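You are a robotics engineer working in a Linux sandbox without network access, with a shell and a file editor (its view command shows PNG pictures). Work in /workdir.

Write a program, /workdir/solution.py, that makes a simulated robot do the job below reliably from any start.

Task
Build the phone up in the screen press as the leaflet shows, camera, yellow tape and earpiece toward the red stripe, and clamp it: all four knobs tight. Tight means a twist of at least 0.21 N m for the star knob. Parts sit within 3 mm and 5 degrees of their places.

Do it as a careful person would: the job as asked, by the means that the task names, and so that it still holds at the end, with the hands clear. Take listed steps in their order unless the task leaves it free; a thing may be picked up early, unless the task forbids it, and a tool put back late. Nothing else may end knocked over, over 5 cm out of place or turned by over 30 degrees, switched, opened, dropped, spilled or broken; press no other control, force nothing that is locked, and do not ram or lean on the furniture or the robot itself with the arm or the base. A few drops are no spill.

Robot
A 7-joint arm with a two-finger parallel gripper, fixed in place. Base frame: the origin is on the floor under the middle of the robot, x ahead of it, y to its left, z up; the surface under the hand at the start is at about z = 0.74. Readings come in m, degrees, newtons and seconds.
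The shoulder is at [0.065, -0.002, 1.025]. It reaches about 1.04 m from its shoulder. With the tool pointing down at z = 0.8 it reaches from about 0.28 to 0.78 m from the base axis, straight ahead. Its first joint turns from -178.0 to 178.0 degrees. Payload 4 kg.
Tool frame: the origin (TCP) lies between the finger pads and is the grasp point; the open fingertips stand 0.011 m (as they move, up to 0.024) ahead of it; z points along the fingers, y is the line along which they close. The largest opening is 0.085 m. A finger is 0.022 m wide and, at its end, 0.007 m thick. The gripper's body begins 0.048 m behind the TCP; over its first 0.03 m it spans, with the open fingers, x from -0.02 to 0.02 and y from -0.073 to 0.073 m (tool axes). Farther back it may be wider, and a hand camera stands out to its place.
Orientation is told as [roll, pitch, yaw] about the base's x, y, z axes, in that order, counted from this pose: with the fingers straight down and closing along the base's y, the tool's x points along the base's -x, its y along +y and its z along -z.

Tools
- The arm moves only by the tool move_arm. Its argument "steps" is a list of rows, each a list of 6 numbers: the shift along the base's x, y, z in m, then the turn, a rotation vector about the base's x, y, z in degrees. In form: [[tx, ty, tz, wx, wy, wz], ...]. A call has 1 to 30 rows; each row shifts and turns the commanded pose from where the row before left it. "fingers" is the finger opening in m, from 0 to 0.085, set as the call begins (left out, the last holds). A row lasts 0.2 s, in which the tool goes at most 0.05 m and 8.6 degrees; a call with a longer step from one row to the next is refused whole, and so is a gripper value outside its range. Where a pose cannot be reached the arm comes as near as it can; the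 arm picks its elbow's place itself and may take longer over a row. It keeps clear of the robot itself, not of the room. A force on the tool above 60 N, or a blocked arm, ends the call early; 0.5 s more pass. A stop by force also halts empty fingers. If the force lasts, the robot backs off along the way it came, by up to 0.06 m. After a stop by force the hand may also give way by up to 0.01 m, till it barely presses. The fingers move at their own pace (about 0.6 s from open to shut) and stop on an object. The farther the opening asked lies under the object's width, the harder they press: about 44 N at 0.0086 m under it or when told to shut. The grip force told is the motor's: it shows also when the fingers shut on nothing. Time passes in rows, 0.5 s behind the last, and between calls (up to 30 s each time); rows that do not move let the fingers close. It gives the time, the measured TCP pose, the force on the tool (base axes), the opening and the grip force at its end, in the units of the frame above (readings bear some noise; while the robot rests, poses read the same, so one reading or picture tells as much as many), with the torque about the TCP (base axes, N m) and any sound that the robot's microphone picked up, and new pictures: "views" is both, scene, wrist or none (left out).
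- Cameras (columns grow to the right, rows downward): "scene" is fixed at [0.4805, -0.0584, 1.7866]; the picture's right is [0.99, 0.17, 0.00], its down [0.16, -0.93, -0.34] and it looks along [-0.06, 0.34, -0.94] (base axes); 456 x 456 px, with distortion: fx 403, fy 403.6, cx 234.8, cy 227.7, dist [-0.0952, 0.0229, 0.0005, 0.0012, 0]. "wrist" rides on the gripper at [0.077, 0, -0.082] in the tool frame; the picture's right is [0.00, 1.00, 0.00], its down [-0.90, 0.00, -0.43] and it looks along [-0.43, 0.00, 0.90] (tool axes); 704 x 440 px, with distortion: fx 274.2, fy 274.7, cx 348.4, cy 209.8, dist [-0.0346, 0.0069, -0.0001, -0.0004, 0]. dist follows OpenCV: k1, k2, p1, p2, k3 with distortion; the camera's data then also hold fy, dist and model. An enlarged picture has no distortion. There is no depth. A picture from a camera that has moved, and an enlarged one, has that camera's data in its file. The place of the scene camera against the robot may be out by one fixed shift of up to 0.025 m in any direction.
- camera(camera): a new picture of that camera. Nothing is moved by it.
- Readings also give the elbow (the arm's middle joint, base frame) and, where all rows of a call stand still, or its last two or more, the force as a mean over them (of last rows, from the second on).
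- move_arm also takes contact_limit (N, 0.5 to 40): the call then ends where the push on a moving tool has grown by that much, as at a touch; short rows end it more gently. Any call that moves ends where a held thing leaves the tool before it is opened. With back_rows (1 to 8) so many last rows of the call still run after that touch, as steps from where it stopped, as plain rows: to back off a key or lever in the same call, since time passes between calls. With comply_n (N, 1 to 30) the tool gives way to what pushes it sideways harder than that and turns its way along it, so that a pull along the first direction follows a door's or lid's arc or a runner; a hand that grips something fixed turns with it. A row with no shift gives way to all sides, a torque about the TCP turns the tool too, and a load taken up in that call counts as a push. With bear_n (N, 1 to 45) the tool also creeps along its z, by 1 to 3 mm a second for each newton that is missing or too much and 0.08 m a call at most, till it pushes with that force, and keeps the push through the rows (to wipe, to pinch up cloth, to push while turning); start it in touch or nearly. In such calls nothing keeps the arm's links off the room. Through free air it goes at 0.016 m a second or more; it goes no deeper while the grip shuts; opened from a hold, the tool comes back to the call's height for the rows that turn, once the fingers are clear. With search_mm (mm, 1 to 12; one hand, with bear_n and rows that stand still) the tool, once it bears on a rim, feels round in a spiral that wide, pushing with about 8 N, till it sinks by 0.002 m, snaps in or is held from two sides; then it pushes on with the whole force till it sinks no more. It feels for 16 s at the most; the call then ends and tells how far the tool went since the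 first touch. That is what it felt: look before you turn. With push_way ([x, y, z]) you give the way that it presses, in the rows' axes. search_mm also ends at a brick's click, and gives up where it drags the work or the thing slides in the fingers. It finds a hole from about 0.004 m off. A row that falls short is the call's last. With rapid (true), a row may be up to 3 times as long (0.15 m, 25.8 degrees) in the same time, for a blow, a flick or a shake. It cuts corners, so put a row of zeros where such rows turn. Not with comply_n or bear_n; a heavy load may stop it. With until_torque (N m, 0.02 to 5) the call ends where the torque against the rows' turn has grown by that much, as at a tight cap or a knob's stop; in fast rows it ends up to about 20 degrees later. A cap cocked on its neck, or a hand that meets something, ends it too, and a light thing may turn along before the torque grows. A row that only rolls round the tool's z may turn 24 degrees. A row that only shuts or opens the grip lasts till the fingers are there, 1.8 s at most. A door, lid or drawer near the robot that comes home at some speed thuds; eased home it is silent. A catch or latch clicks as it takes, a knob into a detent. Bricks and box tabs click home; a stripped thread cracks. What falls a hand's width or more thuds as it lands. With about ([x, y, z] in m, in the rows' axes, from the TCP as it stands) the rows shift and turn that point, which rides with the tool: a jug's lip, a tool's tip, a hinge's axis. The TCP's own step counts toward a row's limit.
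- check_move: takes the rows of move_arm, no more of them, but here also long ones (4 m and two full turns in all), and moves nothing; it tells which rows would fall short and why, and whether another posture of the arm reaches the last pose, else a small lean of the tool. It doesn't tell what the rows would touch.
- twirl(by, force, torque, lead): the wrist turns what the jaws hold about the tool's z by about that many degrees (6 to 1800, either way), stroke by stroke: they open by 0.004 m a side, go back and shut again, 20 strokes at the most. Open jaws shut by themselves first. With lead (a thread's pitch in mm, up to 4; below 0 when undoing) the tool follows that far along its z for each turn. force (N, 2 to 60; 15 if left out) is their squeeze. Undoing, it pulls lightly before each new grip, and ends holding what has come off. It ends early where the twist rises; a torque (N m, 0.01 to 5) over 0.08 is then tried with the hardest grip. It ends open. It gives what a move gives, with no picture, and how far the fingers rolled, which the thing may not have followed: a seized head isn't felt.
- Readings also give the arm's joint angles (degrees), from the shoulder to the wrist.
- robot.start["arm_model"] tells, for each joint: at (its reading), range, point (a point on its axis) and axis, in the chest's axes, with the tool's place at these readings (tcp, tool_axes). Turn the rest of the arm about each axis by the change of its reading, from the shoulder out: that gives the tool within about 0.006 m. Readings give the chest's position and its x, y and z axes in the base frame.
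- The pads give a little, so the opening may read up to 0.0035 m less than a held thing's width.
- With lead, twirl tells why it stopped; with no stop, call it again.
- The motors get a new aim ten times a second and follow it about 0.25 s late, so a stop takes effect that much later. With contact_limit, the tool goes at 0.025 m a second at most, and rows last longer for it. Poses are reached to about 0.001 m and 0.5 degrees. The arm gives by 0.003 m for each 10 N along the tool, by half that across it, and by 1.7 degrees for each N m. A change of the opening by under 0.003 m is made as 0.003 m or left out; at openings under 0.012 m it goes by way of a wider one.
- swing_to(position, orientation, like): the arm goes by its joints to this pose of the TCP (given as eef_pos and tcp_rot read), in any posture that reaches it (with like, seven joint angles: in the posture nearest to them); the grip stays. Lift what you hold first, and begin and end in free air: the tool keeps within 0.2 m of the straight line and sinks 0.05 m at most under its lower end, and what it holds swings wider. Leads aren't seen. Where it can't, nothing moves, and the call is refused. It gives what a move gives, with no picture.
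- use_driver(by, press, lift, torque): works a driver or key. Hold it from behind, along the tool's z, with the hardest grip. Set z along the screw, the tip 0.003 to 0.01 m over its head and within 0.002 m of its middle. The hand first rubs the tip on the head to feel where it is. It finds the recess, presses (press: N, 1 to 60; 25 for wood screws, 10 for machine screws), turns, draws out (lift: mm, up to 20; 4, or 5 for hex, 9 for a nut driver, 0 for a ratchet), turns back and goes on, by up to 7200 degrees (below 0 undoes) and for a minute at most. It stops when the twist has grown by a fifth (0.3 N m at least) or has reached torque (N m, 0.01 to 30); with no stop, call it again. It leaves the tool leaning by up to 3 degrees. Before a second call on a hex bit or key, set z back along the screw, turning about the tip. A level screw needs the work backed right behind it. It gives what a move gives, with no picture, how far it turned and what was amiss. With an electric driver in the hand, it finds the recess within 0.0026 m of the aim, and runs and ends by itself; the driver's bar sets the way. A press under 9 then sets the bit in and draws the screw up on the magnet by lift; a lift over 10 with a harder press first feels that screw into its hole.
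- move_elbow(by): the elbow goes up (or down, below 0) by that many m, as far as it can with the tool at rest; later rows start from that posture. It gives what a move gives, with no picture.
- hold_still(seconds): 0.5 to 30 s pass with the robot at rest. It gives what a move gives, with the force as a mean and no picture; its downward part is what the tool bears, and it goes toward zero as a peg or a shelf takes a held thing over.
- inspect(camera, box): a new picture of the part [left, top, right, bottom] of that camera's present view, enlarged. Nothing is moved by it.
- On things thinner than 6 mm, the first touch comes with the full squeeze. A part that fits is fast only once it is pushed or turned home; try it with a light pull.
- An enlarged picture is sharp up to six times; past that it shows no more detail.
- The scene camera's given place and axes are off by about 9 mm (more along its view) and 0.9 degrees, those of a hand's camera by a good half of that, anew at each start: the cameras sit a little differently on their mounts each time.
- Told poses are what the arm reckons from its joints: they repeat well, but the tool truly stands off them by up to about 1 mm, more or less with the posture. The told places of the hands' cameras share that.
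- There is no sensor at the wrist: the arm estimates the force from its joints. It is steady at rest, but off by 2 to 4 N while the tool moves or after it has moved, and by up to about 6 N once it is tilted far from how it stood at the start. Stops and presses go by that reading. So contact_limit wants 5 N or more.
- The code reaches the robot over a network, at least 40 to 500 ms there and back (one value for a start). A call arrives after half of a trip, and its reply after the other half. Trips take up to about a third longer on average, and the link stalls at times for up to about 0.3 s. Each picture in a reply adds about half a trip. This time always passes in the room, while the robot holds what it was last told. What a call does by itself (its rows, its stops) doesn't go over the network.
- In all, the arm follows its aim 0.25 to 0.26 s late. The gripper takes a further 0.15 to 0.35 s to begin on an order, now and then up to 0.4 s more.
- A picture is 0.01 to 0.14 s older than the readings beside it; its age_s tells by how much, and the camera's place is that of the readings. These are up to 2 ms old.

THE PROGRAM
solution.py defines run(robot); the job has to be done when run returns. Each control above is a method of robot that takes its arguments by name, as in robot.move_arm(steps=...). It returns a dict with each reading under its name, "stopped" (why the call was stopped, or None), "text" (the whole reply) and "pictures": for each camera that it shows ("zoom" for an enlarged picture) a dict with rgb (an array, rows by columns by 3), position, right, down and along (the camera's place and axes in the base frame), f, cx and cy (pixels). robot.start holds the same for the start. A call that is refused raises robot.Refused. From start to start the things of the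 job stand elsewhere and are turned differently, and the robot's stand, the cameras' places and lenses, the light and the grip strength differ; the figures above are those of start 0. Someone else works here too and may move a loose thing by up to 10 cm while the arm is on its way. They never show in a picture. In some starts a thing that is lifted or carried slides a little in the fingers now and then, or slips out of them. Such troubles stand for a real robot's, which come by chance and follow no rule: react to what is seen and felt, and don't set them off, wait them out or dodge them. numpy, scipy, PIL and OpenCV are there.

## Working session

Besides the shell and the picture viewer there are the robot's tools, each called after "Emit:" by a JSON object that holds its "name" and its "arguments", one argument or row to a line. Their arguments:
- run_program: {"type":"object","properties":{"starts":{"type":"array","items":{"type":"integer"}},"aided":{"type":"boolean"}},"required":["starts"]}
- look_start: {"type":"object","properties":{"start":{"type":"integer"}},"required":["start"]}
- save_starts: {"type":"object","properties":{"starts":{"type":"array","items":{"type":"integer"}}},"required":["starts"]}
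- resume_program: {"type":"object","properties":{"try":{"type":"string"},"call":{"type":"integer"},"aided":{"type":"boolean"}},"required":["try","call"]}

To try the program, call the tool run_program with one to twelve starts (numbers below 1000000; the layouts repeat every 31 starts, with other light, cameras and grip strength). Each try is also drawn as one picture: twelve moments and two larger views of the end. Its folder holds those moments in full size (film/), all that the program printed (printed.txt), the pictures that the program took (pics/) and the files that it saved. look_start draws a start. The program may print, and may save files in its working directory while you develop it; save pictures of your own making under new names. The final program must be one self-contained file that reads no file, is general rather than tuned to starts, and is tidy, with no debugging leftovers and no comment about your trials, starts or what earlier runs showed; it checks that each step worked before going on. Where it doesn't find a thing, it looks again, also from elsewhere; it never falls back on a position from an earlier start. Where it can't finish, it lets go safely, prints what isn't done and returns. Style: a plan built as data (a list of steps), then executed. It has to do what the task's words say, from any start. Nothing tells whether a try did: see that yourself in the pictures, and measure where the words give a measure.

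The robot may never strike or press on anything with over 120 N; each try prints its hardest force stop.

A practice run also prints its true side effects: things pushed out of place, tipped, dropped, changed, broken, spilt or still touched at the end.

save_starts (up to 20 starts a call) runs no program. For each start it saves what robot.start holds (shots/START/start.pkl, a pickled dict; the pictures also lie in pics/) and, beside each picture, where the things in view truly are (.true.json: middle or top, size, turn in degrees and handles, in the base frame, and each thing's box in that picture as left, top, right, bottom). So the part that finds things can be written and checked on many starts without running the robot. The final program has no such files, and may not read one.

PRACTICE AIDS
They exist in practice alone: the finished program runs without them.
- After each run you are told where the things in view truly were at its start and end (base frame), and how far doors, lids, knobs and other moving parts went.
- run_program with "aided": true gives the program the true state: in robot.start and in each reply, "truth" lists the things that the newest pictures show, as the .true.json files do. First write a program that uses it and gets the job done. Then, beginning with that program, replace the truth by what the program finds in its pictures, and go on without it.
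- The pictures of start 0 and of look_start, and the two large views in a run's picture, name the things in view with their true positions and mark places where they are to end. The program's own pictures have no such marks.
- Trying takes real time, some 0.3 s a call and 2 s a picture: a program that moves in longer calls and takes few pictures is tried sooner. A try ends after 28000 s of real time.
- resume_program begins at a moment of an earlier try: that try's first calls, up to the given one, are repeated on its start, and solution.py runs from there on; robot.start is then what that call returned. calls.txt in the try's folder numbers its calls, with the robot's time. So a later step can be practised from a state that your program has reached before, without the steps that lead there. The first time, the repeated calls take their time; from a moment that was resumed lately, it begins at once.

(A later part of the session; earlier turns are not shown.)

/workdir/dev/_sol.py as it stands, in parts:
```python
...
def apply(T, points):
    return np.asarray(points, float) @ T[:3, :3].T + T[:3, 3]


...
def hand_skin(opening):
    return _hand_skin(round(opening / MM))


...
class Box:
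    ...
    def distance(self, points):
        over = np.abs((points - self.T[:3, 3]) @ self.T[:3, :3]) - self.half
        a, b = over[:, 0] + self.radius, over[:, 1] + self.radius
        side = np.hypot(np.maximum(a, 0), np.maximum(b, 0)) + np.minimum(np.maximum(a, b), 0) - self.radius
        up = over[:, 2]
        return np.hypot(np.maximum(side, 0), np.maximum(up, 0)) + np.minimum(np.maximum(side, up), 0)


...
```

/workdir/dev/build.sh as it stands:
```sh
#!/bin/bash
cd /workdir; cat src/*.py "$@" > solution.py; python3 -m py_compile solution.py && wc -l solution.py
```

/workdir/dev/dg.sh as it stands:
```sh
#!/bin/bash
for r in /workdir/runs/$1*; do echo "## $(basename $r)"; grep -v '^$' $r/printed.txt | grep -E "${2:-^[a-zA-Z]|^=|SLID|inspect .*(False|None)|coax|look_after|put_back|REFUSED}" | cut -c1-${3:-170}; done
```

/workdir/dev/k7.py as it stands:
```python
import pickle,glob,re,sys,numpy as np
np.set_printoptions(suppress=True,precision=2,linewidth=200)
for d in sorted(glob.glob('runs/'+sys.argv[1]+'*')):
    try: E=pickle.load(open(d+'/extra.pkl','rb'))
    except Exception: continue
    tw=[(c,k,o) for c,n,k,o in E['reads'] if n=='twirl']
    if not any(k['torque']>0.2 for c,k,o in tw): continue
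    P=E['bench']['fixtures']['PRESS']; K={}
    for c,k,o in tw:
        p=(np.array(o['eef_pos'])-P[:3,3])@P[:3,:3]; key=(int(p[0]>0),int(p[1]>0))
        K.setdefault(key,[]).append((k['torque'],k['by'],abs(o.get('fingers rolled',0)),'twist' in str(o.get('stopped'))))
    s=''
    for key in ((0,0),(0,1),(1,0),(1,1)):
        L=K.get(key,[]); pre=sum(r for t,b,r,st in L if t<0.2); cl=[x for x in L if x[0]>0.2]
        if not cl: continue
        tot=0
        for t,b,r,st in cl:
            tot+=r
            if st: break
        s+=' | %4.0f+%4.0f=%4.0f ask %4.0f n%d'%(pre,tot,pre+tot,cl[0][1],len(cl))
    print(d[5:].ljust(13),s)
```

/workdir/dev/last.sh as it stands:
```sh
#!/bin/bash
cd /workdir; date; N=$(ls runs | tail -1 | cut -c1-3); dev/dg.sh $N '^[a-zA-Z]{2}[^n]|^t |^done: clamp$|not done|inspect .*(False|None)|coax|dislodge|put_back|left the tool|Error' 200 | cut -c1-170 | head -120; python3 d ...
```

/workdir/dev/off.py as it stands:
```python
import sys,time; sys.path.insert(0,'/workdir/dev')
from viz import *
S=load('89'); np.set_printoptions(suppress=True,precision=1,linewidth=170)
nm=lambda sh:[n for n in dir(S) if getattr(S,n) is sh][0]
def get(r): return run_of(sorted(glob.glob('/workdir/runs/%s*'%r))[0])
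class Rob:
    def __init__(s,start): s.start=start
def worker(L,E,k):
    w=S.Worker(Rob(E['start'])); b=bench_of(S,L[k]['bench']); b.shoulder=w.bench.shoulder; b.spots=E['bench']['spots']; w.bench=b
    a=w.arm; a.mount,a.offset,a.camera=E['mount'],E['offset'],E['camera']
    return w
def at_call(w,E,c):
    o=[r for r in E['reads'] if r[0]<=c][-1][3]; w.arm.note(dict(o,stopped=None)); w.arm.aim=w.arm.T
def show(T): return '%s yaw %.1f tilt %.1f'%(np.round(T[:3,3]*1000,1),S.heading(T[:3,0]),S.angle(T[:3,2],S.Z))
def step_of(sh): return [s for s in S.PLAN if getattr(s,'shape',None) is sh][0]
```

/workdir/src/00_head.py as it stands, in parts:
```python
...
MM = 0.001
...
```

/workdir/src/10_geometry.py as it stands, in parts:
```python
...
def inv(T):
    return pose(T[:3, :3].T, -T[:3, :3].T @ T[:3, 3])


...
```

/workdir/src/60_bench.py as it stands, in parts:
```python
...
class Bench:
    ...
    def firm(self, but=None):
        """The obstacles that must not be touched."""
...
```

Emit:
{"name": "run_program", "arguments": {
  "starts": [1068,1069,1070,1071,1072,1073,1089]
}}

```text
start 1068: the program ran to its end; ended at 2494 s after 1154 calls; force stops 0; side effects: none; picture: runs/067_start1068/film.png
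truly, at the start (base frame, m): gold phone housing middle [0.152, 0.502, 0.76], turned -43.0 degrees; blue logic board middle [0.065, 0.625, 0.758], turned -43.0 degrees; flat phone battery middle [0.141, 0.705, 0.758], turned -43.0 degrees; new phone screen middle [0.214, 0.568, 0.758], turned -43.0 degrees; orange pressure pad middle [0.275, 0.633, 0.76], turned -43.0 degrees; blue corner stop middle [0.334, 0.258, 0.751], turned 178.0 degrees; blue corner stop middle [0.765, 0.152, 0.751], turned -99.0 degrees; blue corner stop middle [0.508, 0.347, 0.746], turned 145.0 degrees; blue corner stop middle [0.697, 0.382, 0.748], turned 132.0 degrees; clamp bar middle [0.583, 0.34, 0.761], turned -47.0 degrees; clamp bar middle [0.621, 0.299, 0.761], turned -47.0 degrees; yellow spacer middle [0.518, 0.466, 0.745], turned -63.0 degrees; yellow spacer middle [0.319, 0.376, 0.745], turned -62.0 degrees; yellow spacer middle [0.303, 0.309, 0.745], turned 122.0 degrees; yellow spacer middle [0.607, -0.006, 0.745], turned 75.0 degrees; star knob middle [0.443, 0.51, 0.75], turned -139.0 degrees
truly, at the end (base frame, m): gold phone housing middle [0.403, 0.431, 0.762], turned -45.0 degrees; new phone screen middle [0.403, 0.432, 0.767], turned -45.0 degrees; orange pressure pad middle [0.403, 0.432, 0.774], turned 136.0 degrees; blue corner stop middle [0.467, 0.408, 0.761], turned -46.0 degrees; blue corner stop middle [0.34, 0.455, 0.76], turned 135.0 degrees; blue corner stop middle [0.38, 0.495, 0.76], turned 46.0 degrees; blue corner stop middle [0.426, 0.368, 0.76], turned -134.0 degrees; clamp bar middle [0.381, 0.455, 0.783], turned -45.0 degrees; clamp bar middle [0.426, 0.41, 0.783], turned 135.0 degrees; yellow spacer middle [0.414, 0.488, 0.793], turned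 -61.0 degrees; yellow spacer middle [0.393, 0.376, 0.793], turned -37.0 degrees; yellow spacer middle [0.46, 0.442, 0.793], turned -37.0 degrees; star knob middle [0.459, 0.442, 0.808], turned -153.0 degrees; star knob middle [0.414, 0.487, 0.808], turned -5.0 degrees; star knob middle [0.393, 0.375, 0.808], turned -74.0 degrees; star knob middle [0.347, 0.421, 0.808], turned 19.0 degrees

start 1069: the program ran to its end; ended at 2871 s after 1311 calls; force stops 0; side effects: none; picture: runs/067_start1069/film.png
truly, at the start (base frame, m): gold phone housing middle [0.273, 0.439, 0.76], turned -41.0 degrees; blue logic board middle [0.181, 0.558, 0.758], turned -41.0 degrees; flat phone battery middle [0.253, 0.641, 0.758], turned -41.0 degrees; new phone screen middle [0.332, 0.507, 0.758], turned -41.0 degrees; orange pressure pad middle [0.39, 0.575, 0.76], turned -41.0 degrees; blue corner stop middle [0.291, 0.294, 0.751], turned -170.0 degrees; blue corner stop middle [0.459, 0.215, 0.754], turned 120.0 degrees; blue corner stop middle [0.479, 0.188, 0.746], turned 171.0 degrees; blue corner stop middle [0.696, -0.027, 0.751], turned -71.0 degrees; clamp bar middle [0.624, 0.26, 0.761], turned -45.0 degrees; clamp bar middle [0.663, 0.22, 0.761], turned -45.0 degrees; yellow spacer middle [0.617, 0.352, 0.745], turned -107.0 degrees; yellow spacer middle [0.718, -0.07, 0.745], turned -162.0 degrees; yellow spacer middle [0.382, 0.304, 0.745], turned -95.0 degrees; yellow spacer middle [0.507, 0.201, 0.749], turned 46.0 degrees; star knob middle [0.842, 0.227, 0.75], turned -57.0 degrees
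truly, at the end (base frame, m): gold phone housing middle [0.474, 0.36, 0.762], turned -45.0 degrees; new phone screen middle [0.474, 0.361, 0.767], turned -45.0 degrees; orange pressure pad middle [0.473, 0.36, 0.774], turned 135.0 degrees; blue corner stop middle [0.451, 0.424, 0.76], turned 45.0 degrees; blue corner stop middle [0.497, 0.297, 0.76], turned -135.0 degrees; blue corner stop middle [0.411, 0.384, 0.76], turned 135.0 degrees; blue corner stop middle [0.537, 0.337, 0.76], turned -45.0 degrees; clamp bar middle [0.451, 0.384, 0.783], turned -45.0 degrees; clamp bar middle [0.496, 0.338, 0.783], turned -45.0 degrees; yellow spacer middle [0.419, 0.351, 0.793], turned -169.0 degrees; yellow spacer middle [0.464, 0.305, 0.793], turned -5.0 degrees; yellow spacer middle [0.484, 0.417, 0.793], turned -142.0 degrees; yellow spacer middle [0.53, 0.371, 0.793], turned 176.0 degrees; star knob middle [0.53, 0.371, 0.808], turned 58.0 degrees; star knob middle [0.484, 0.416, 0.808], turned -3.0 degrees; star knob middle [0.463, 0.305, 0.808], turned -36.0 degrees

start 1070: the program ran to its end; ended at 2869 s after 1320 calls; force stops 0; side effects: none; picture: runs/067_start1070/film.png
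truly, at the start (base frame, m): gold phone housing middle [0.221, 0.391, 0.76], turned -39.0 degrees; blue logic board middle [0.125, 0.506, 0.758], turned -39.0 degrees; flat phone battery middle [0.194, 0.592, 0.758], turned -39.0 degrees; new phone screen middle [0.277, 0.461, 0.758], turned -39.0 degrees; orange pressure pad middle [0.334, 0.531, 0.76], turned -39.0 degrees; blue corner stop middle [0.714, -0.054, 0.751], turned 22.0 degrees; blue corner stop middle [0.616, 0.331, 0.751], turned 161.0 degrees; blue corner stop middle [0.696, 0.279, 0.746], turned -172.0 degrees; blue corner stop middle [0.497, 0.192, 0.748], turned -167.0 degrees; clamp bar middle [0.588, 0.225, 0.761], turned -45.0 degrees; clamp bar middle [0.628, 0.185, 0.761], turned -45.0 degrees; yellow spacer middle [0.773, 0.263, 0.745], turned -97.0 degrees; yellow spacer middle [0.626, 0.039, 0.753], turned -11.0 degrees; yellow spacer middle [0.445, 0.2, 0.745], turned 101.0 degrees; yellow spacer middle [0.783, 0.097, 0.753], turned 110.0 degrees; star knob middle [0.316, 0.237, 0.75], turned -82.0 degrees
truly, at the end (base frame, m): gold phone housing middle [0.439, 0.325, 0.762], turned -45.0 degrees; new phone screen middle [0.439, 0.325, 0.767], turned -45.0 degrees; orange pressure pad middle [0.44, 0.326, 0.774], turned -45.0 degrees; blue corner stop middle [0.502, 0.302, 0.761], turned -45.0 degrees; blue corner stop middle [0.375, 0.349, 0.76], turned 135.0 degrees; blue corner stop middle [0.415, 0.389, 0.761], turned 46.0 degrees; blue corner stop middle [0.462, 0.262, 0.76], turned -135.0 degrees; clamp bar middle [0.416, 0.349, 0.783], turned -45.0 degrees; clamp bar middle [0.461, 0.303, 0.783], turned 135.0 degrees; yellow spacer middle [0.495, 0.336, 0.793], turned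 64.0 degrees; yellow spacer middle [0.429, 0.27, 0.793], turned -113.0 degrees; yellow spacer middle [0.449, 0.382, 0.793], turned -112.0 degrees; star knob middle [0.383, 0.315, 0.808], turned -157.0 degrees; star knob middle [0.494, 0.336, 0.808], turned -159.0 degrees; star knob middle [0.449, 0.381, 0.808], turned 24.0 degrees; star knob middle [0.428, 0.269, 0.808], turned -129.0 degrees

start 1071: the program ran to its end; ended at 2502 s after 1213 calls; force stops 0; side effects: none; picture: runs/067_start1071/film.png
truly, at the start (base frame, m): gold phone housing middle [0.104, 0.428, 0.76], turned -44.0 degrees; blue logic board middle [0.019, 0.551, 0.758], turned -44.0 degrees; flat phone battery middle [0.095, 0.63, 0.758], turned -44.0 degrees; new phone screen middle [0.166, 0.493, 0.758], turned -44.0 degrees; orange pressure pad middle [0.229, 0.558, 0.76], turned -44.0 degrees; blue corner stop middle [0.338, 0.485, 0.751], turned -80.0 degrees; blue corner stop middle [0.239, 0.282, 0.751], turned -113.0 degrees; blue corner stop middle [0.479, 0.094, 0.754], turned -78.0 degrees; blue corner stop middle [0.614, -0.032, 0.746], turned -144.0 degrees; clamp bar middle [0.482, 0.26, 0.761], turned -45.0 degrees; clamp bar middle [0.522, 0.221, 0.761], turned -45.0 degrees; yellow spacer middle [0.206, 0.349, 0.745], turned -83.0 degrees; yellow spacer middle [0.662, -0.009, 0.745], turned -18.0 degrees; yellow spacer middle [0.647, 0.278, 0.745], turned 58.0 degrees; yellow spacer middle [0.483, 0.332, 0.745], turned 137.0 degrees; star knob middle [0.453, 0.448, 0.75], turned -46.0 degrees
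truly, at the end (base frame, m): gold phone housing middle [0.333, 0.361, 0.762], turned -45.0 degrees; new phone screen middle [0.332, 0.361, 0.767], turned -45.0 degrees; orange pressure pad middle [0.332, 0.36, 0.774], turned 135.0 degrees; blue corner stop middle [0.356, 0.297, 0.761], turned -135.0 degrees; blue corner stop middle [0.396, 0.337, 0.76], turned -45.0 degrees; blue corner stop middle [0.309, 0.424, 0.76], turned 46.0 degrees; blue corner stop middle [0.269, 0.384, 0.76], turned 134.0 degrees; clamp bar middle [0.31, 0.384, 0.783], turned 135.0 degrees; clamp bar middle [0.355, 0.338, 0.783], turned 135.0 degrees; yellow spacer middle [0.322, 0.305, 0.793], turned 41.0 degrees; yellow spacer middle [0.343, 0.417, 0.793], turned 101.0 degrees; yellow spacer middle [0.388, 0.372, 0.793], turned -131.0 degrees; star knob middle [0.388, 0.371, 0.808], turned 177.0 degrees; star knob middle [0.322, 0.305, 0.808], turned -68.0 degrees; star knob middle [0.343, 0.416, 0.808], turned -31.0 degrees; star knob middle [0.277, 0.35, 0.808], turned 76.0 degrees

start 1072: the program ran to its end; ended at 2644 s after 1339 calls; force stops 0; side effects: none; picture: runs/067_start1072/film.png
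truly, at the start (base frame, m): gold phone housing middle [0.27, 0.382, 0.76], turned -42.0 degrees; blue logic board middle [0.18, 0.502, 0.758], turned -42.0 degrees; flat phone battery middle [0.253, 0.585, 0.758], turned -42.0 degrees; new phone screen middle [0.329, 0.45, 0.758], turned -42.0 degrees; orange pressure pad middle [0.389, 0.517, 0.76], turned -42.0 degrees; blue corner stop middle [0.673, -0.135, 0.751], turned -78.0 degrees; blue corner stop middle [0.577, 0.296, 0.75], turned -105.0 degrees; blue corner stop middle [0.442, 0.121, 0.746], turned 20.0 degrees; blue corner stop middle [0.672, 0.02, 0.759], turned -41.0 degrees; clamp bar middle [0.624, 0.189, 0.761], turned -45.0 degrees; clamp bar middle [0.663, 0.15, 0.761], turned -45.0 degrees; yellow spacer middle [0.5, 0.432, 0.745], turned -89.0 degrees; yellow spacer middle [0.848, -0.098, 0.745], turned -54.0 degrees; yellow spacer middle [0.571, 0.099, 0.753], turned -119.0 degrees; yellow spacer middle [0.882, 0.117, 0.745], turned 79.0 degrees; star knob middle [0.601, 0.334, 0.75], turned 96.0 degrees
truly, at the end (base frame, m): gold phone housing middle [0.474, 0.289, 0.762], turned -45.0 degrees; new phone screen middle [0.474, 0.29, 0.767], turned -45.0 degrees; orange pressure pad middle [0.474, 0.29, 0.774], turned -45.0 degrees; blue corner stop middle [0.497, 0.226, 0.76], turned -134.0 degrees; blue corner stop middle [0.411, 0.313, 0.76], turned 135.0 degrees; blue corner stop middle [0.537, 0.266, 0.76], turned -45.0 degrees; blue corner stop middle [0.451, 0.353, 0.76], turned 45.0 degrees; clamp bar middle [0.451, 0.312, 0.783], turned 135.0 degrees; clamp bar middle [0.497, 0.268, 0.783], turned -44.0 degrees; yellow spacer middle [0.485, 0.345, 0.793], turned 120.0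 degrees; yellow spacer middle [0.53, 0.301, 0.793], turned 157.0 degrees; yellow spacer middle [0.464, 0.234, 0.793], turned -68.0 degrees; star knob middle [0.484, 0.346, 0.808], turned -3.0 degrees; star knob middle [0.463, 0.234, 0.808], turned -7.0 degrees; star knob middle [0.418, 0.279, 0.808], turned 175.0 degrees; star knob middle [0.53, 0.3, 0.808], turned 27.0 degrees

start 1073: the program ran to its end; ended at 3025 s after 1252 calls; force stops 0; side effects: none; picture: runs/067_start1073/film.png
truly, at the start (base frame, m): gold phone housing middle [0.146, 0.558, 0.76], turned -51.0 degrees; blue logic board middle [0.076, 0.691, 0.758], turned -51.0 degrees; flat phone battery middle [0.162, 0.76, 0.758], turned -51.0 degrees; new phone screen middle [0.216, 0.615, 0.758], turned -51.0 degrees; orange pressure pad middle [0.286, 0.672, 0.76], turned -51.0 degrees; blue corner stop middle [0.632, 0.148, 0.759], turned -142.0 degrees; blue corner stop middle [0.706, 0.194, 0.759], turned -123.0 degrees; blue corner stop middle [0.64, 0.029, 0.751], turned -110.0 degrees; blue corner stop middle [0.522, 0.074, 0.746], turned -30.0 degrees; clamp bar middle [0.553, 0.331, 0.761], turned -45.0 degrees; clamp bar middle [0.593, 0.291, 0.761], turned -45.0 degrees; yellow spacer middle [0.723, 0.249, 0.753], turned -131.0 degrees; yellow spacer middle [0.651, 0.223, 0.753], turned -96.0 degrees; yellow spacer middle [0.606, 0.213, 0.753], turned 80.0 degrees; yellow spacer middle [0.734, 0.413, 0.745], turned -44.0 degrees; star knob middle [0.413, 0.275, 0.75], turned -22.0 degrees
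truly, at the end (base frame, m): gold phone housing middle [0.403, 0.431, 0.762], turned -45.0 degrees; new phone screen middle [0.403, 0.432, 0.767], turned -45.0 degrees; orange pressure pad middle [0.403, 0.431, 0.774], turned 135.0 degrees; blue corner stop middle [0.467, 0.408, 0.76], turned -45.0 degrees; blue corner stop middle [0.34, 0.455, 0.76], turned 135.0 degrees; blue corner stop middle [0.38, 0.495, 0.76], turned 45.0 degrees; blue corner stop middle [0.426, 0.368, 0.76], turned -135.0 degrees; clamp bar middle [0.381, 0.454, 0.783], turned -45.0 degrees; clamp bar middle [0.426, 0.408, 0.783], turned -45.0 degrees; yellow spacer middle [0.414, 0.487, 0.793], turned 172.0 degrees; yellow spacer middle [0.393, 0.376, 0.793], turned 81.0 degrees; yellow spacer middle [0.459, 0.442, 0.793], turned -101.0 degrees; star knob middle [0.392, 0.375, 0.808], turned -68.0 degrees; star knob middle [0.414, 0.487, 0.808], turned 22.0 degrees; star knob middle [0.459, 0.442, 0.808], turned -123.0 degrees; star knob middle [0.347, 0.421, 0.808], turned 172.0 degrees

start 1089: the program ran to its end; ended at 4023 s after 1627 calls; force stops 0; side effects: none; picture: runs/067_start1089/film.png
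truly, at the start (base frame, m): gold phone housing middle [0.196, 0.417, 0.76], turned -54.0 degrees; flat phone battery middle [0.221, 0.619, 0.758], turned -54.0 degrees; new phone screen middle [0.268, 0.471, 0.758], turned -54.0 degrees; orange pressure pad middle [0.341, 0.524, 0.76], turned -54.0 degrees; blue corner stop middle [0.353, 0.267, 0.75], turned 173.0 degrees; blue corner stop middle [0.587, 0.325, 0.751], turned -176.0 degrees; blue corner stop middle [0.394, 0.101, 0.746], turned -19.0 degrees; blue corner stop middle [0.762, -0.041, 0.746], turned 114.0 degrees; clamp bar middle [0.601, 0.234, 0.761], turned -47.0 degrees; clamp bar middle [0.639, 0.193, 0.761], turned -47.0 degrees; yellow spacer middle [0.848, 0.211, 0.745], turned 152.0 degrees; yellow spacer middle [0.5, 0.009, 0.745], turned -166.0 degrees; yellow spacer middle [0.716, -0.133, 0.745], turned -108.0 degrees; yellow spacer middle [0.704, 0.273, 0.749], turned -42.0 degrees; star knob middle [0.354, 0.219, 0.75], turned -50.0 degrees; star knob middle [0.847, 0.007, 0.75], turned -22.0 degrees
truly, at the end (base frame, m): gold phone housing middle [0.439, 0.324, 0.762], turned -45.0 degrees; new phone screen middle [0.439, 0.326, 0.767], turned -45.0 degrees; orange pressure pad middle [0.438, 0.324, 0.774], turned 135.0 degrees; blue corner stop middle [0.375, 0.348, 0.76], turned 136.0 degrees; blue corner stop middle [0.502, 0.302, 0.76], turned -45.0 degrees; blue corner stop middle [0.462, 0.262, 0.76], turned -135.0 degrees; blue corner stop middle [0.415, 0.388, 0.76], turned 45.0 degrees; clamp bar middle [0.416, 0.348, 0.783], turned -45.0 degrees; clamp bar middle [0.461, 0.302, 0.783], turned -45.0 degrees; yellow spacer middle [0.495, 0.336, 0.793], turned 138.0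 degrees; yellow spacer middle [0.429, 0.27, 0.793], turned -129.0 degrees; yellow spacer middle [0.384, 0.315, 0.793], turned -56.0 degrees; yellow spacer middle [0.449, 0.381, 0.793], turned 119.0 degrees; star knob middle [0.428, 0.269, 0.808], turned 25.0 degrees; star knob middle [0.494, 0.336, 0.808], turned 83.0 degrees; star knob middle [0.449, 0.381, 0.808], turned -40.0 degrees
```

```bash
cd /workdir && dev/last.sh
```

```text
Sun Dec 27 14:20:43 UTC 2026
## 067_start1068
done: clamp
t 2494.4 real 1113.046793937683 cpu 130.179808377
## 067_start1069
done: clamp
t 2870.4 real 1251.4646077156067 cpu 155.054794862
## 067_start1070
   #250 swing_to {} -> the held thing left the tool; the commanded pose is now the measured one [243.8 548.  827.2] F [1.4, -1.8, 0.2] M [0.1, 0.08, 0.02] op 26.0  
corner stops: the part slipped out of the fingers; trying again
spacers: the part is not where it was; trying again
done: clamp
t 2869.1 real 1271.1485402584076 cpu 134.365839303
## 067_start1071
done: clamp
t 2502.1 real 1153.8276960849762 cpu 125.463361724
## 067_start1072
done: clamp
t 2643.9 real 1222.6094770431519 cpu 162.689326185
## 067_start1073
   #235 swing_to {} -> the held thing left the tool; the commanded pose is now the measured one [737.3  -3.  819.4] F [-1.3, 1.1, -1.0] M [-0.05, -0.31, -0.17] op 25.6  
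corner stops: the part slipped out of the fingers; trying again
done: clamp
t 3024.8 real 1247.9061195850372 cpu 129.780085144
## 067_start1089
   #499 move_arm {} -> stopped in row 7: the held thing left the tool; the commanded pose is now the measured one [398.8 348.4 833.5] F [0.3, 0.6, 0.6] M [-0.05, -0.02, -
corner stops: the part slipped out of the fingers; trying again
corner stops: the fingers met something on their way to the part; trying again
corner stops: the fingers met something on their way to the part; trying again
corner stops: the fingers met something on their way to the part; trying again
done: clamp
t 4023.2 real 1582.4434883594513 cpu 186.232345006
067_start1068  |  910+ 897=1807 ask  816 n3 |  890+ 922=1812 ask  836 n3 |  920+ 887=1807 ask  806 n3 |  900+ 912=1812 ask  826 n3
067_start1069  |  920+ 887=1807 ask  806 n3 |  910+ 897=1807 ask  816 n3 |  922+ 885=1807 ask  804 n3 |  910+ 903=1813 ask  816 n3
067_start1070  |  922+ 926=1848 ask  804 n5 |  920+ 927=1847 ask  806 n5 |  922+ 926=1848 ask  804 n5 |  920+ 927=1847 ask  806 n5
067_start1071  |  920+ 921=1841 ask  806 n5 |  910+ 936=1846 ask  816 n5 |  922+ 905=1827 ask  804 n5 |  920+ 897=1817 ask  806 n5
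067_start1072  |  922+ 885=1807 ask  804 n3 |  920+ 893=1813 ask  806 n3 |  922+ 885=1807 ask  804 n3 |  920+ 887=1807 ask  806 n3
067_start1073  |  910+ 897=1807 ask  816 n3 |  900+ 907=1807 ask  826 n3 |  920+ 905=1825 ask  806 n3 |  900+ 907=1807 ask  826 n3
067_start1089  |  922+ 891=1813 ask  804 n3 |  910+ 888=1798 ask  816 n3 |  922+ 885=1807 ask  804 n3 |  920+ 903=1823 ask  806 n3
```

```bash
cd /workdir && wc -l solution.py && grep -v '^$' runs/067_start1089/printed.txt | cut -c1-260 | awk '/#499 move_arm/{f=1} f{print} /done: corner/{exit}' | grep -v "regard\|sight\|settle" | head -70
```

```text
2578 solution.py
   #499 move_arm {} -> stopped in row 7: the held thing left the tool; the commanded pose is now the measured one [398.8 348.4 833.5] F [0.3, 0.6, 0.6] M [-0.05, -0.02, -0.02] op 26.0  
 let_go #499 [-38.5   0.6  49. ] yaw 168.5 tilt 22.0 F [0.3, 0.6, 0.6]
 look_after #507 p112 
corner stops: the part slipped out of the fingers; trying again
 examine_small #514 p115 STOP True [401.  345.5 764.4] yaw 1.3 tilt 90.0
 choose #514 p115 w21+12 0>9 down [ 21.7 635.5 746.8] yaw 6.6 tilt 81.0
   #521 move_arm {'contact_limit': 8} -> stopped in row 7: the force on the tool changed by as much as was asked; the commanded pose now lies on the row's line, as far along as the tool got [407.2 353.1 789.2] F [1.1, 0.0, 0.9] M [0.01, 0.13, 0.0] op 32.8  
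corner stops: the fingers met something on their way to the part; trying again
 examine_small #531 p119 STOP True [401.3 345.3 764.4] yaw 18.3 tilt 90.0
 choose #531 p119 w21+6 0>8 down [ 23.  635.7 748.7] yaw -171.5 tilt 97.5
   #538 move_arm {'contact_limit': 8} -> stopped in row 6: the force on the tool changed by as much as was asked; the commanded pose now lies on the row's line, as far along as the tool got [406.6 350.9 788.3] F [0.9, 0.8, 1.3] M [-0.09, 0.08, 0.08] op 27.6  
corner stops: the fingers met something on their way to the part; trying again
 examine_small #548 p123 STOP True [401.  345.5 764.4] yaw -13.1 tilt 90.0
 choose #548 p123 w21+6 20>12 down [ 23.  635.7 747.9] yaw -171.5 tilt 97.5
corner stops: the fingers met something on their way to the part; trying again
 examine_small #565 p127 STOP True [401.2 345.5 764.4] yaw -24.5 tilt 90.0
 choose #565 p127 w21+6 20>12 down [ 23.  635.7 747.9] yaw -171.5 tilt 97.5
 pick #578 p129 op 20.8 grip 31
 let_go #584 [-513.2  -79.1  -10.8] yaw -126.3 tilt 97.6 F [-0.2, -0.3, 0.1]
 examine_small #596 p133 STOP True [ 24.  636.3 746.4] yaw 118.1 tilt 90.0
 choose #596 p133 w21+12 45>45 down [ 24.3 644.8 749.9] yaw -176.4 tilt 0.0
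   REFUSED swing_to it found no way there; nothing moved
   REFUSED swing_to it found no way there; nothing moved
 pick #613 p135 op 21.2 grip 30
   REFUSED swing_to it found no way there; nothing moved
   REFUSED swing_to it found no way there; nothing moved
 let_go #622 [-519.1  -72.1   -8.8] yaw -130.8 tilt 0.2 F [-1.3, 0.6, 1.6]
   REFUSED swing_to it found no way there; nothing moved
 examine_small #637 p139 STOP True [ 13.5 642.9 749.1] yaw -178.3 tilt 35.4
 choose #637 p139 w21+12 45>10 seat
   REFUSED swing_to it found no way there; nothing moved
   REFUSED swing_to it found no way there; nothing moved
 pick #655 p141 op 20.8 grip 31
   REFUSED swing_to it found no way there; nothing moved
 lower #669 p145 short 8.6 lag [0.17 0.54 3.04] F [-0.2, -0.4, 7.5]
   #670 move_arm {'bear_n': 10, 'search_mm': 3} -> stopped in row 3: it sank and bears again, or is held from two sides; the commanded pose is now the measured one [460.8 261.9 787.7] F [1.0, 0.5, 1.8] M [0.07, -0.03, 0.04] op 20.8  
 lower #673 p145 short 0.4 lag [0.1  0.   3.36] F [-1.3, -0.7, 8.9]
 let_go #674 [ 66.  -34.6   0.1] yaw 90.4 tilt 0.8 F [-1.3, -0.7, 8.9]
 measure #686 p150 0.79 high 0.2 [-0.35 -0.03  0.09] [-0.5  0.5  0.1]
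 inspect #686 p150 True
done: corner stops
```

```bash
cd /workdir && grep -v '^$' runs/067_start1089/printed.txt | cut -c1-170 | awk '/#499 move_arm/{exit} {print}' | grep "examine\|choose\|inspect\|dislodge\|trying"; cat dev/r5.py
```

```text
 examine_small #49 p16 STOP True [584.  319.6 749.9] yaw 3.4 tilt 0.0
 choose #49 p16 w21+12 0>0 seat
 inspect #91 p27 True
 examine_small #102 p32 STOP True [357.4 270.7 746.4] yaw 163.2 tilt 90.0
 choose #102 p32 w21+12 40>50 down [ 15.9 635.2 749.9] yaw 3.6 tilt 0.0
 examine_small #138 p38 STOP True [ 23.  635.7 749.1] yaw 12.7 tilt 35.4
 choose #138 p38 w21+12 30>5 seat
 inspect #183 p49 True
 examine_small #190 p52 STOP True [756.6 -39.6 749.3] yaw -67.0 tilt 42.7
 choose #190 p52 w30+12 2>42 down [673.5  39.8 761.3] yaw -35.5 tilt 26.7
 examine_small #219 p56 STOP False [680.5  39.8 762. ] yaw 0.0 tilt 0.0
 examine_small #226 p59 STOP True [686.4  46.2 757.3] yaw -65.7 tilt 42.7
 choose #226 p59 w21+6 29>17 down [674.4  36.5 759.7] yaw -12.7 tilt 44.5
 examine_small #259 p65 STOP True [682.9  32.3 757.3] yaw -14.4 tilt 42.7
 choose #259 p65 w21+6 29>14 down [686.2  37.4 757.9] yaw 119.5 tilt 26.7
 examine_small #291 p71 STOP True [685.9  38.1 757.1] yaw 112.9 tilt 35.4
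 choose #291 p71 w21+12 45>10 seat
 inspect #336 p82 True
 examine_small #343 p85 STOP True [399.9 104.5 749.3] yaw 160.2 tilt 42.7
 choose #343 p85 w21+6 29>14 down [ 17.5 633.9 749.9] yaw 29.4 tilt 26.7
 examine_small #377 p91 STOP True [ 20.3 644.5 749.3] yaw 0.2 tilt 42.7
 choose #377 p91 w30+12 13>31 down [ 17.5 633.9 753.6] yaw 29.4 tilt 26.7
 examine_small #412 p97 STOP True [ 18.7 647.1 749.3] yaw -1.7 tilt 42.7
 choose #412 p97 w21+6 29>17 down [ 23.6 634.3 751.7] yaw 77.2 tilt 44.5
 examine_small #445 p103 STOP True [ 29.  642.8 749.3] yaw 77.5 tilt 42.7
 choose #445 p103 w21+6 29>17 down [ 23.2 645.8 752.3] yaw -151.3 tilt 47.7
 examine_small #479 p109 STOP True [ 29.9 638.9 749.3] yaw 177.8 tilt 42.7
 choose #479 p109 w30+12 23>20 seat
import sys; sys.path.insert(0,'dev')
from viz import *
S=load('89'); np.set_printoptions(suppress=True,precision=2,linewidth=170); ims=[]
for a in sys.argv[1:]:
    r,k=a.split(':'); k=int(k); L,E=run_of(sorted(glob.glob('runs/%s*'%r))[0]); l=L[k]; v=views_of(S,[l])[0]; b=bench_of(S,l['bench'])
    items=[(getattr(S,l['held'][0]),l['T']@l['held'][1])] if l['held'] else []
    im=overlay(S,v,items,b.bodies()); cv2.putText(im,'%s %s #%d'%(a,l['tag'],l['call']),(5,18),0,.6,(255,255,0),2); ims.append(im)
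mont(ims,'dev/m.png',3)
```

```bash
cd /workdir && cat > dev/o30.py <<'EOF'
import sys; sys.path.insert(0,'dev')
from off import *
L,E=get('067_start1089'); MM=1e-3
w=worker(L,E,115); b=w.bench; P=b.press
for c in list(range(519,523))+list(range(536,540))+list(range(552,558))+list(range(570,575)):
    r=[r for r in E['reads'] if r[0]==c][0]; at_call(w,E,c); T=w.arm.T
    pts=S.apply(T,S.hand_skin(w.arm.opening)); best=min(((bx.distance(pts).min(),i,bx.distance(pts).argmin()) for i,bx in enumerate(b.firm())))
    bx=b.firm()[best[1]]
    st=r[2].get('steps'); 
    print(c,r[1],{k:v for k,v in r[2].items() if k in('contact_limit','fingers')},st and (len(st),np.sum(st,0)[:3]*1e3),'tool',show(S.inv(P)@T),'op %.1f'%(w.arm.opening*1e3),'clear %.1f'%(best[0]*1e3),'box',S.apply(S.inv(P),bx.T[:3,3])*1e3,'pt',S.hand_skin(w.arm.opening)[best[2]]*1e3,r[3]['wrist_force'],bool(r[3]['stopped']))
EOF
python3 dev/o30.py; python3 dev/r5.py 067_start1089:114 067_start1089:115 067_start1089:116 067_start1089:120 067_start1089:124 067_start1089:128
```

```text
Traceback (most recent call last):
  File "/workdir/dev/o30.py", line 6, in <module>
    r=[r for r in E['reads'] if r[0]==c][0]; at_call(w,E,c); T=w.arm.T
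                                             ~~~~~~~^^^^^^^
  File "/workdir/dev/off.py", line 13, in at_call
    o=[r for r in E['reads'] if r[0]<=c][-1][3]; w.arm.note(dict(o,stopped=None)); w.arm.aim=w.arm.T
                                                 ~~~~~~~~~~^^^^^^^^^^^^^^^^^^^^^^
  File "/workdir/dev/_sol.py", line 1086, in note
    self.T = nudged(tool_pose(reading), self.offset)
                    ~~~~~~~~~^^^^^^^^^
  File "/workdir/dev/_sol.py", line 1060, in tool_pose
    return pose(Rotation.from_euler('xyz', reading['tcp_rot'], degrees=True).as_matrix() @ DOWN, reading['eef_pos'])
                                           ~~~~~~~^^^^^^^^^^^
KeyError: 'tcp_rot'
```

View /workdir/dev/m.png

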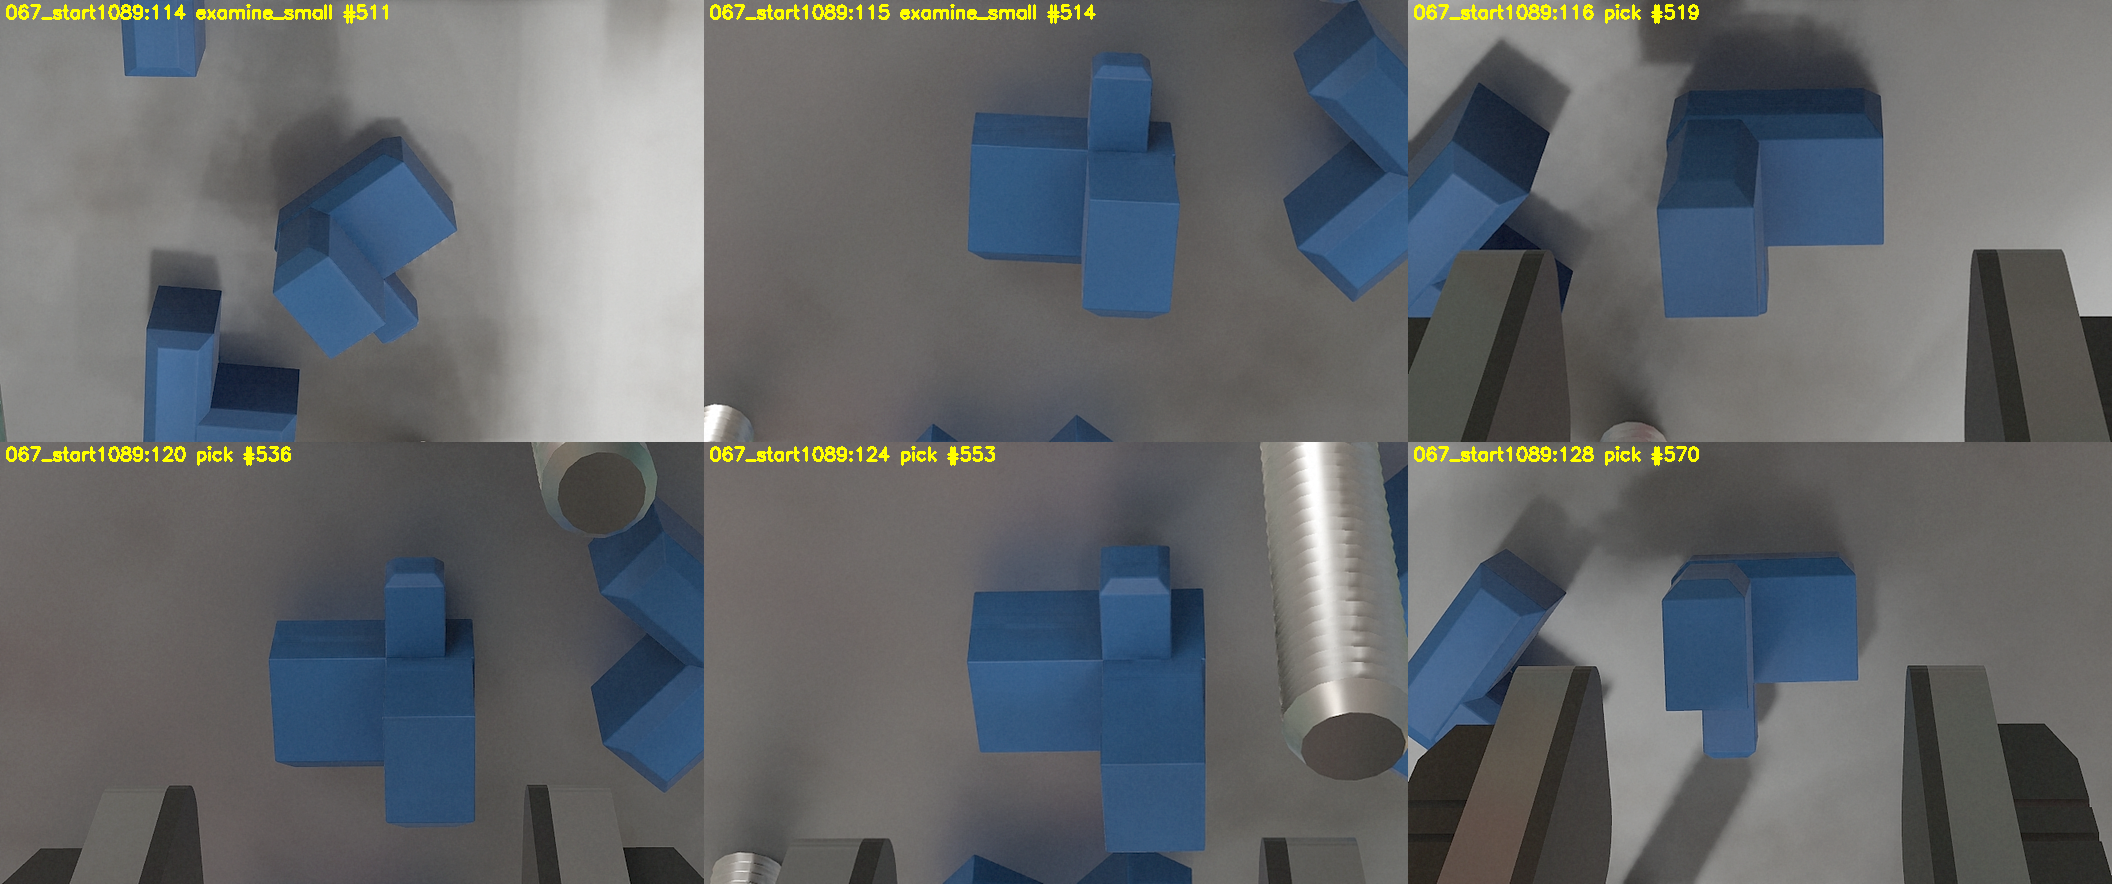

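```bash
cd /workdir && sed -i "s/r=\[r for r in E\['reads'\] if r\[0\]==c\]\[0\]; at_call/r=[r for r in E['reads'] if r[0]==c][0]\n    if 'tcp_rot' not in r[3]: continue\n    at_call/" dev/o30.py && python3 dev/o30.py | cut -c1-260
```

```text
520 move_arm {'contact_limit': 10} (4, array([  0.5,  -0.1, -25. ])) tool [-42.4  -3.5  36.2] yaw 127.0 tilt 179.9 op 32.4 clear 2.3 box [-67.5 -24.2   6.8] pt [  2.2 -23.5  21. ] [-0.7, 0.9, 0.8] False
521 move_arm {'contact_limit': 8} (7, array([ -0.,   0., -10.])) tool [-42.3  -2.9  31. ] yaw 127.0 tilt 179.9 op 32.8 clear 1.9 box [-67.5 -24.2   6.8] pt [  2.2 -24.   20.9] [1.1, 0.0, 0.9] True
522 move_arm {} (2, array([-0.6,  0.2, 29.8])) tool [-43.4  -2.9  60.9] yaw 127.0 tilt 179.9 op 32.4 clear 23.0 box [-32.   47.   23.2] pt [11.  23.5 23.6] [0.2, 0.2, -1.2] False
537 move_arm {'contact_limit': 10} (4, array([ -0.5,   0.6, -25. ])) tool [-41.8  -6.3  35.9] yaw -52.6 tilt 179.9 op 27.6 clear 1.3 box [-61.5 -34.    6.7] pt [11.  21.5 23.9] [-0.2, 1.8, 0.5] False
538 move_arm {'contact_limit': 8} (6, array([ -0.,  -0., -10.])) tool [-41.2  -4.8  30.1] yaw -52.6 tilt 179.9 op 27.6 clear 2.8 box [-61.5 -34.    6.7] pt [11.  21.5 23.9] [0.9, 0.8, 1.3] True
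539 move_arm {} (2, array([-1.2, -0. , 30.7])) tool [-42.2  -5.1  61.2] yaw -52.6 tilt 179.8 op 27.6 clear 23.8 box [-61.5 -34.    6.7] pt [11.  21.5 23.9] [-1.2, 0.4, -1.1] False
552 hold_still {} None tool [-33.2 -17.   60. ] yaw -53.0 tilt 160.3 op 26.8 clear 13.0 box [-32.  -47.   23.3] pt [11.  17.   6.4] [-0.3, -0.4, -0.6] False
554 move_arm {'contact_limit': 10} (4, array([  1.1,   8.9, -23.5])) tool [-38.9 -10.   36.8] yaw -52.5 tilt 160.3 op 26.8 clear 3.7 box [-67.5 -24.2   6.8] pt [ 0.  20.1 24. ] [-0.6, 0.0, 0.3] False
555 move_arm {'contact_limit': 8} (7, array([ 0.5,  3.4, -9.4])) tool [-40.2  -6.2  29.2] yaw -52.6 tilt 160.2 op 26.8 clear 2.8 box [ 0.  0. -9.] pt [ 11. -21.  24.] [0.2, -0.7, 2.9] False
556 move_arm {} (2, array([ -1.7, -11.9,  32.9])) tool [-33.5 -16.7  60.8] yaw -52.6 tilt 160.0 op 26.8 clear 13.6 box [-32.  -47.   23.3] pt [11.  17.   6.4] [0.2, -0.4, -0.9] False
557 swing_to {} None tool [-36.9  -3.7  83.8] yaw -29.5 tilt 179.8 op 26.8 clear 21.1 box [-32.  -47.   23.3] pt [11. 21. 24.] [-1.4, 0.6, -1.6] False
571 move_arm {'contact_limit': 10} (4, array([  1.6,   8.1, -23.5])) tool [-37.8 -10.   36.9] yaw 127.1 tilt 159.8 op 27.6 clear 4.1 box [-61.5 -34.    6.7] pt [-11.  -21.5  21. ] [0.1, -0.9, 0.4] False
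572 move_arm {'contact_limit': 8} (7, array([ 0.5,  3.4, -9.4])) tool [-39.4  -7.   28.7] yaw 127.1 tilt 159.8 op 27.6 clear 2.4 box [ 0.  0. -9.] pt [-11.   21.5  23.9] [0.0, -1.3, 1.5] False
573 move_arm {'fingers': 0.012} (2, array([0., 0., 0.])) tool [-40.2  -7.2  27.5] yaw 127.1 tilt 160.2 op 20.8 clear 0.8 box [ 0.  0. -9.] pt [-11.  -18.   24.3] [0.5, 0.4, 0.2] False
574 move_arm {} (1, array([0., 0., 0.])) tool [-40.2  -7.2  27.5] yaw 127.1 tilt 160.2 op 20.8 clear 0.8 box [ 0.  0. -9.] pt [-11.  -18.   24.3] [0.4, 0.4, 0.2] False
```

```bash
cd /workdir && dev/build.sh && cp solution.py old/final_a.py && md5sum solution.py && grep -nE "open\(|pickle|import os|import time|truth|STRESS|imwrite" solution.py; sed -n 1,24p solution.py; tail -14 solution.py
```

```text
2491 solution.py
53283ddd82bcc9c4550427df5a7d7613  solution.py
"""Build the phone up in the screen press and clamp it.

The job is a list of steps (PLAN). Every step finds its part with the hand camera, fits a
model of it to the pictures, grips it, measures how it sits in the fingers, sets it in and
looks at the result. A part that cannot be set in as it lies is first set down another way
round, or drawn into the open; one that is lost is looked for again.

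Lengths are in metres and angles in degrees; shapes are given in mm. A pose is a 4 x 4 matrix.
"""
from collections import Counter
from dataclasses import dataclass, field, replace
from functools import lru_cache, reduce
from itertools import product

import cv2
import numpy as np
from scipy.optimize import least_squares
from scipy.spatial import ConvexHull
from scipy.spatial.transform import Rotation

MM = 0.001
X, Y, Z = np.eye(3)
TABLE_LEVEL, REACH = 0.74, 0.98

            self.arm.shift(0.08 * Z, 0.01, contact_limit=10)


def run(robot):
    """Work through the plan. Whatever stops it, the hand lets go and goes clear."""
    worker, steps = Worker(robot), list(PLAN)
    try:
        while steps:
            worker.do(steps[0])
            print('done:', steps.pop(0).name)
    except Exception as trouble:
        print(f'stopped: {trouble!r}')
        print('not done:', ', '.join(step.name for step in steps))
    worker.retire()
```

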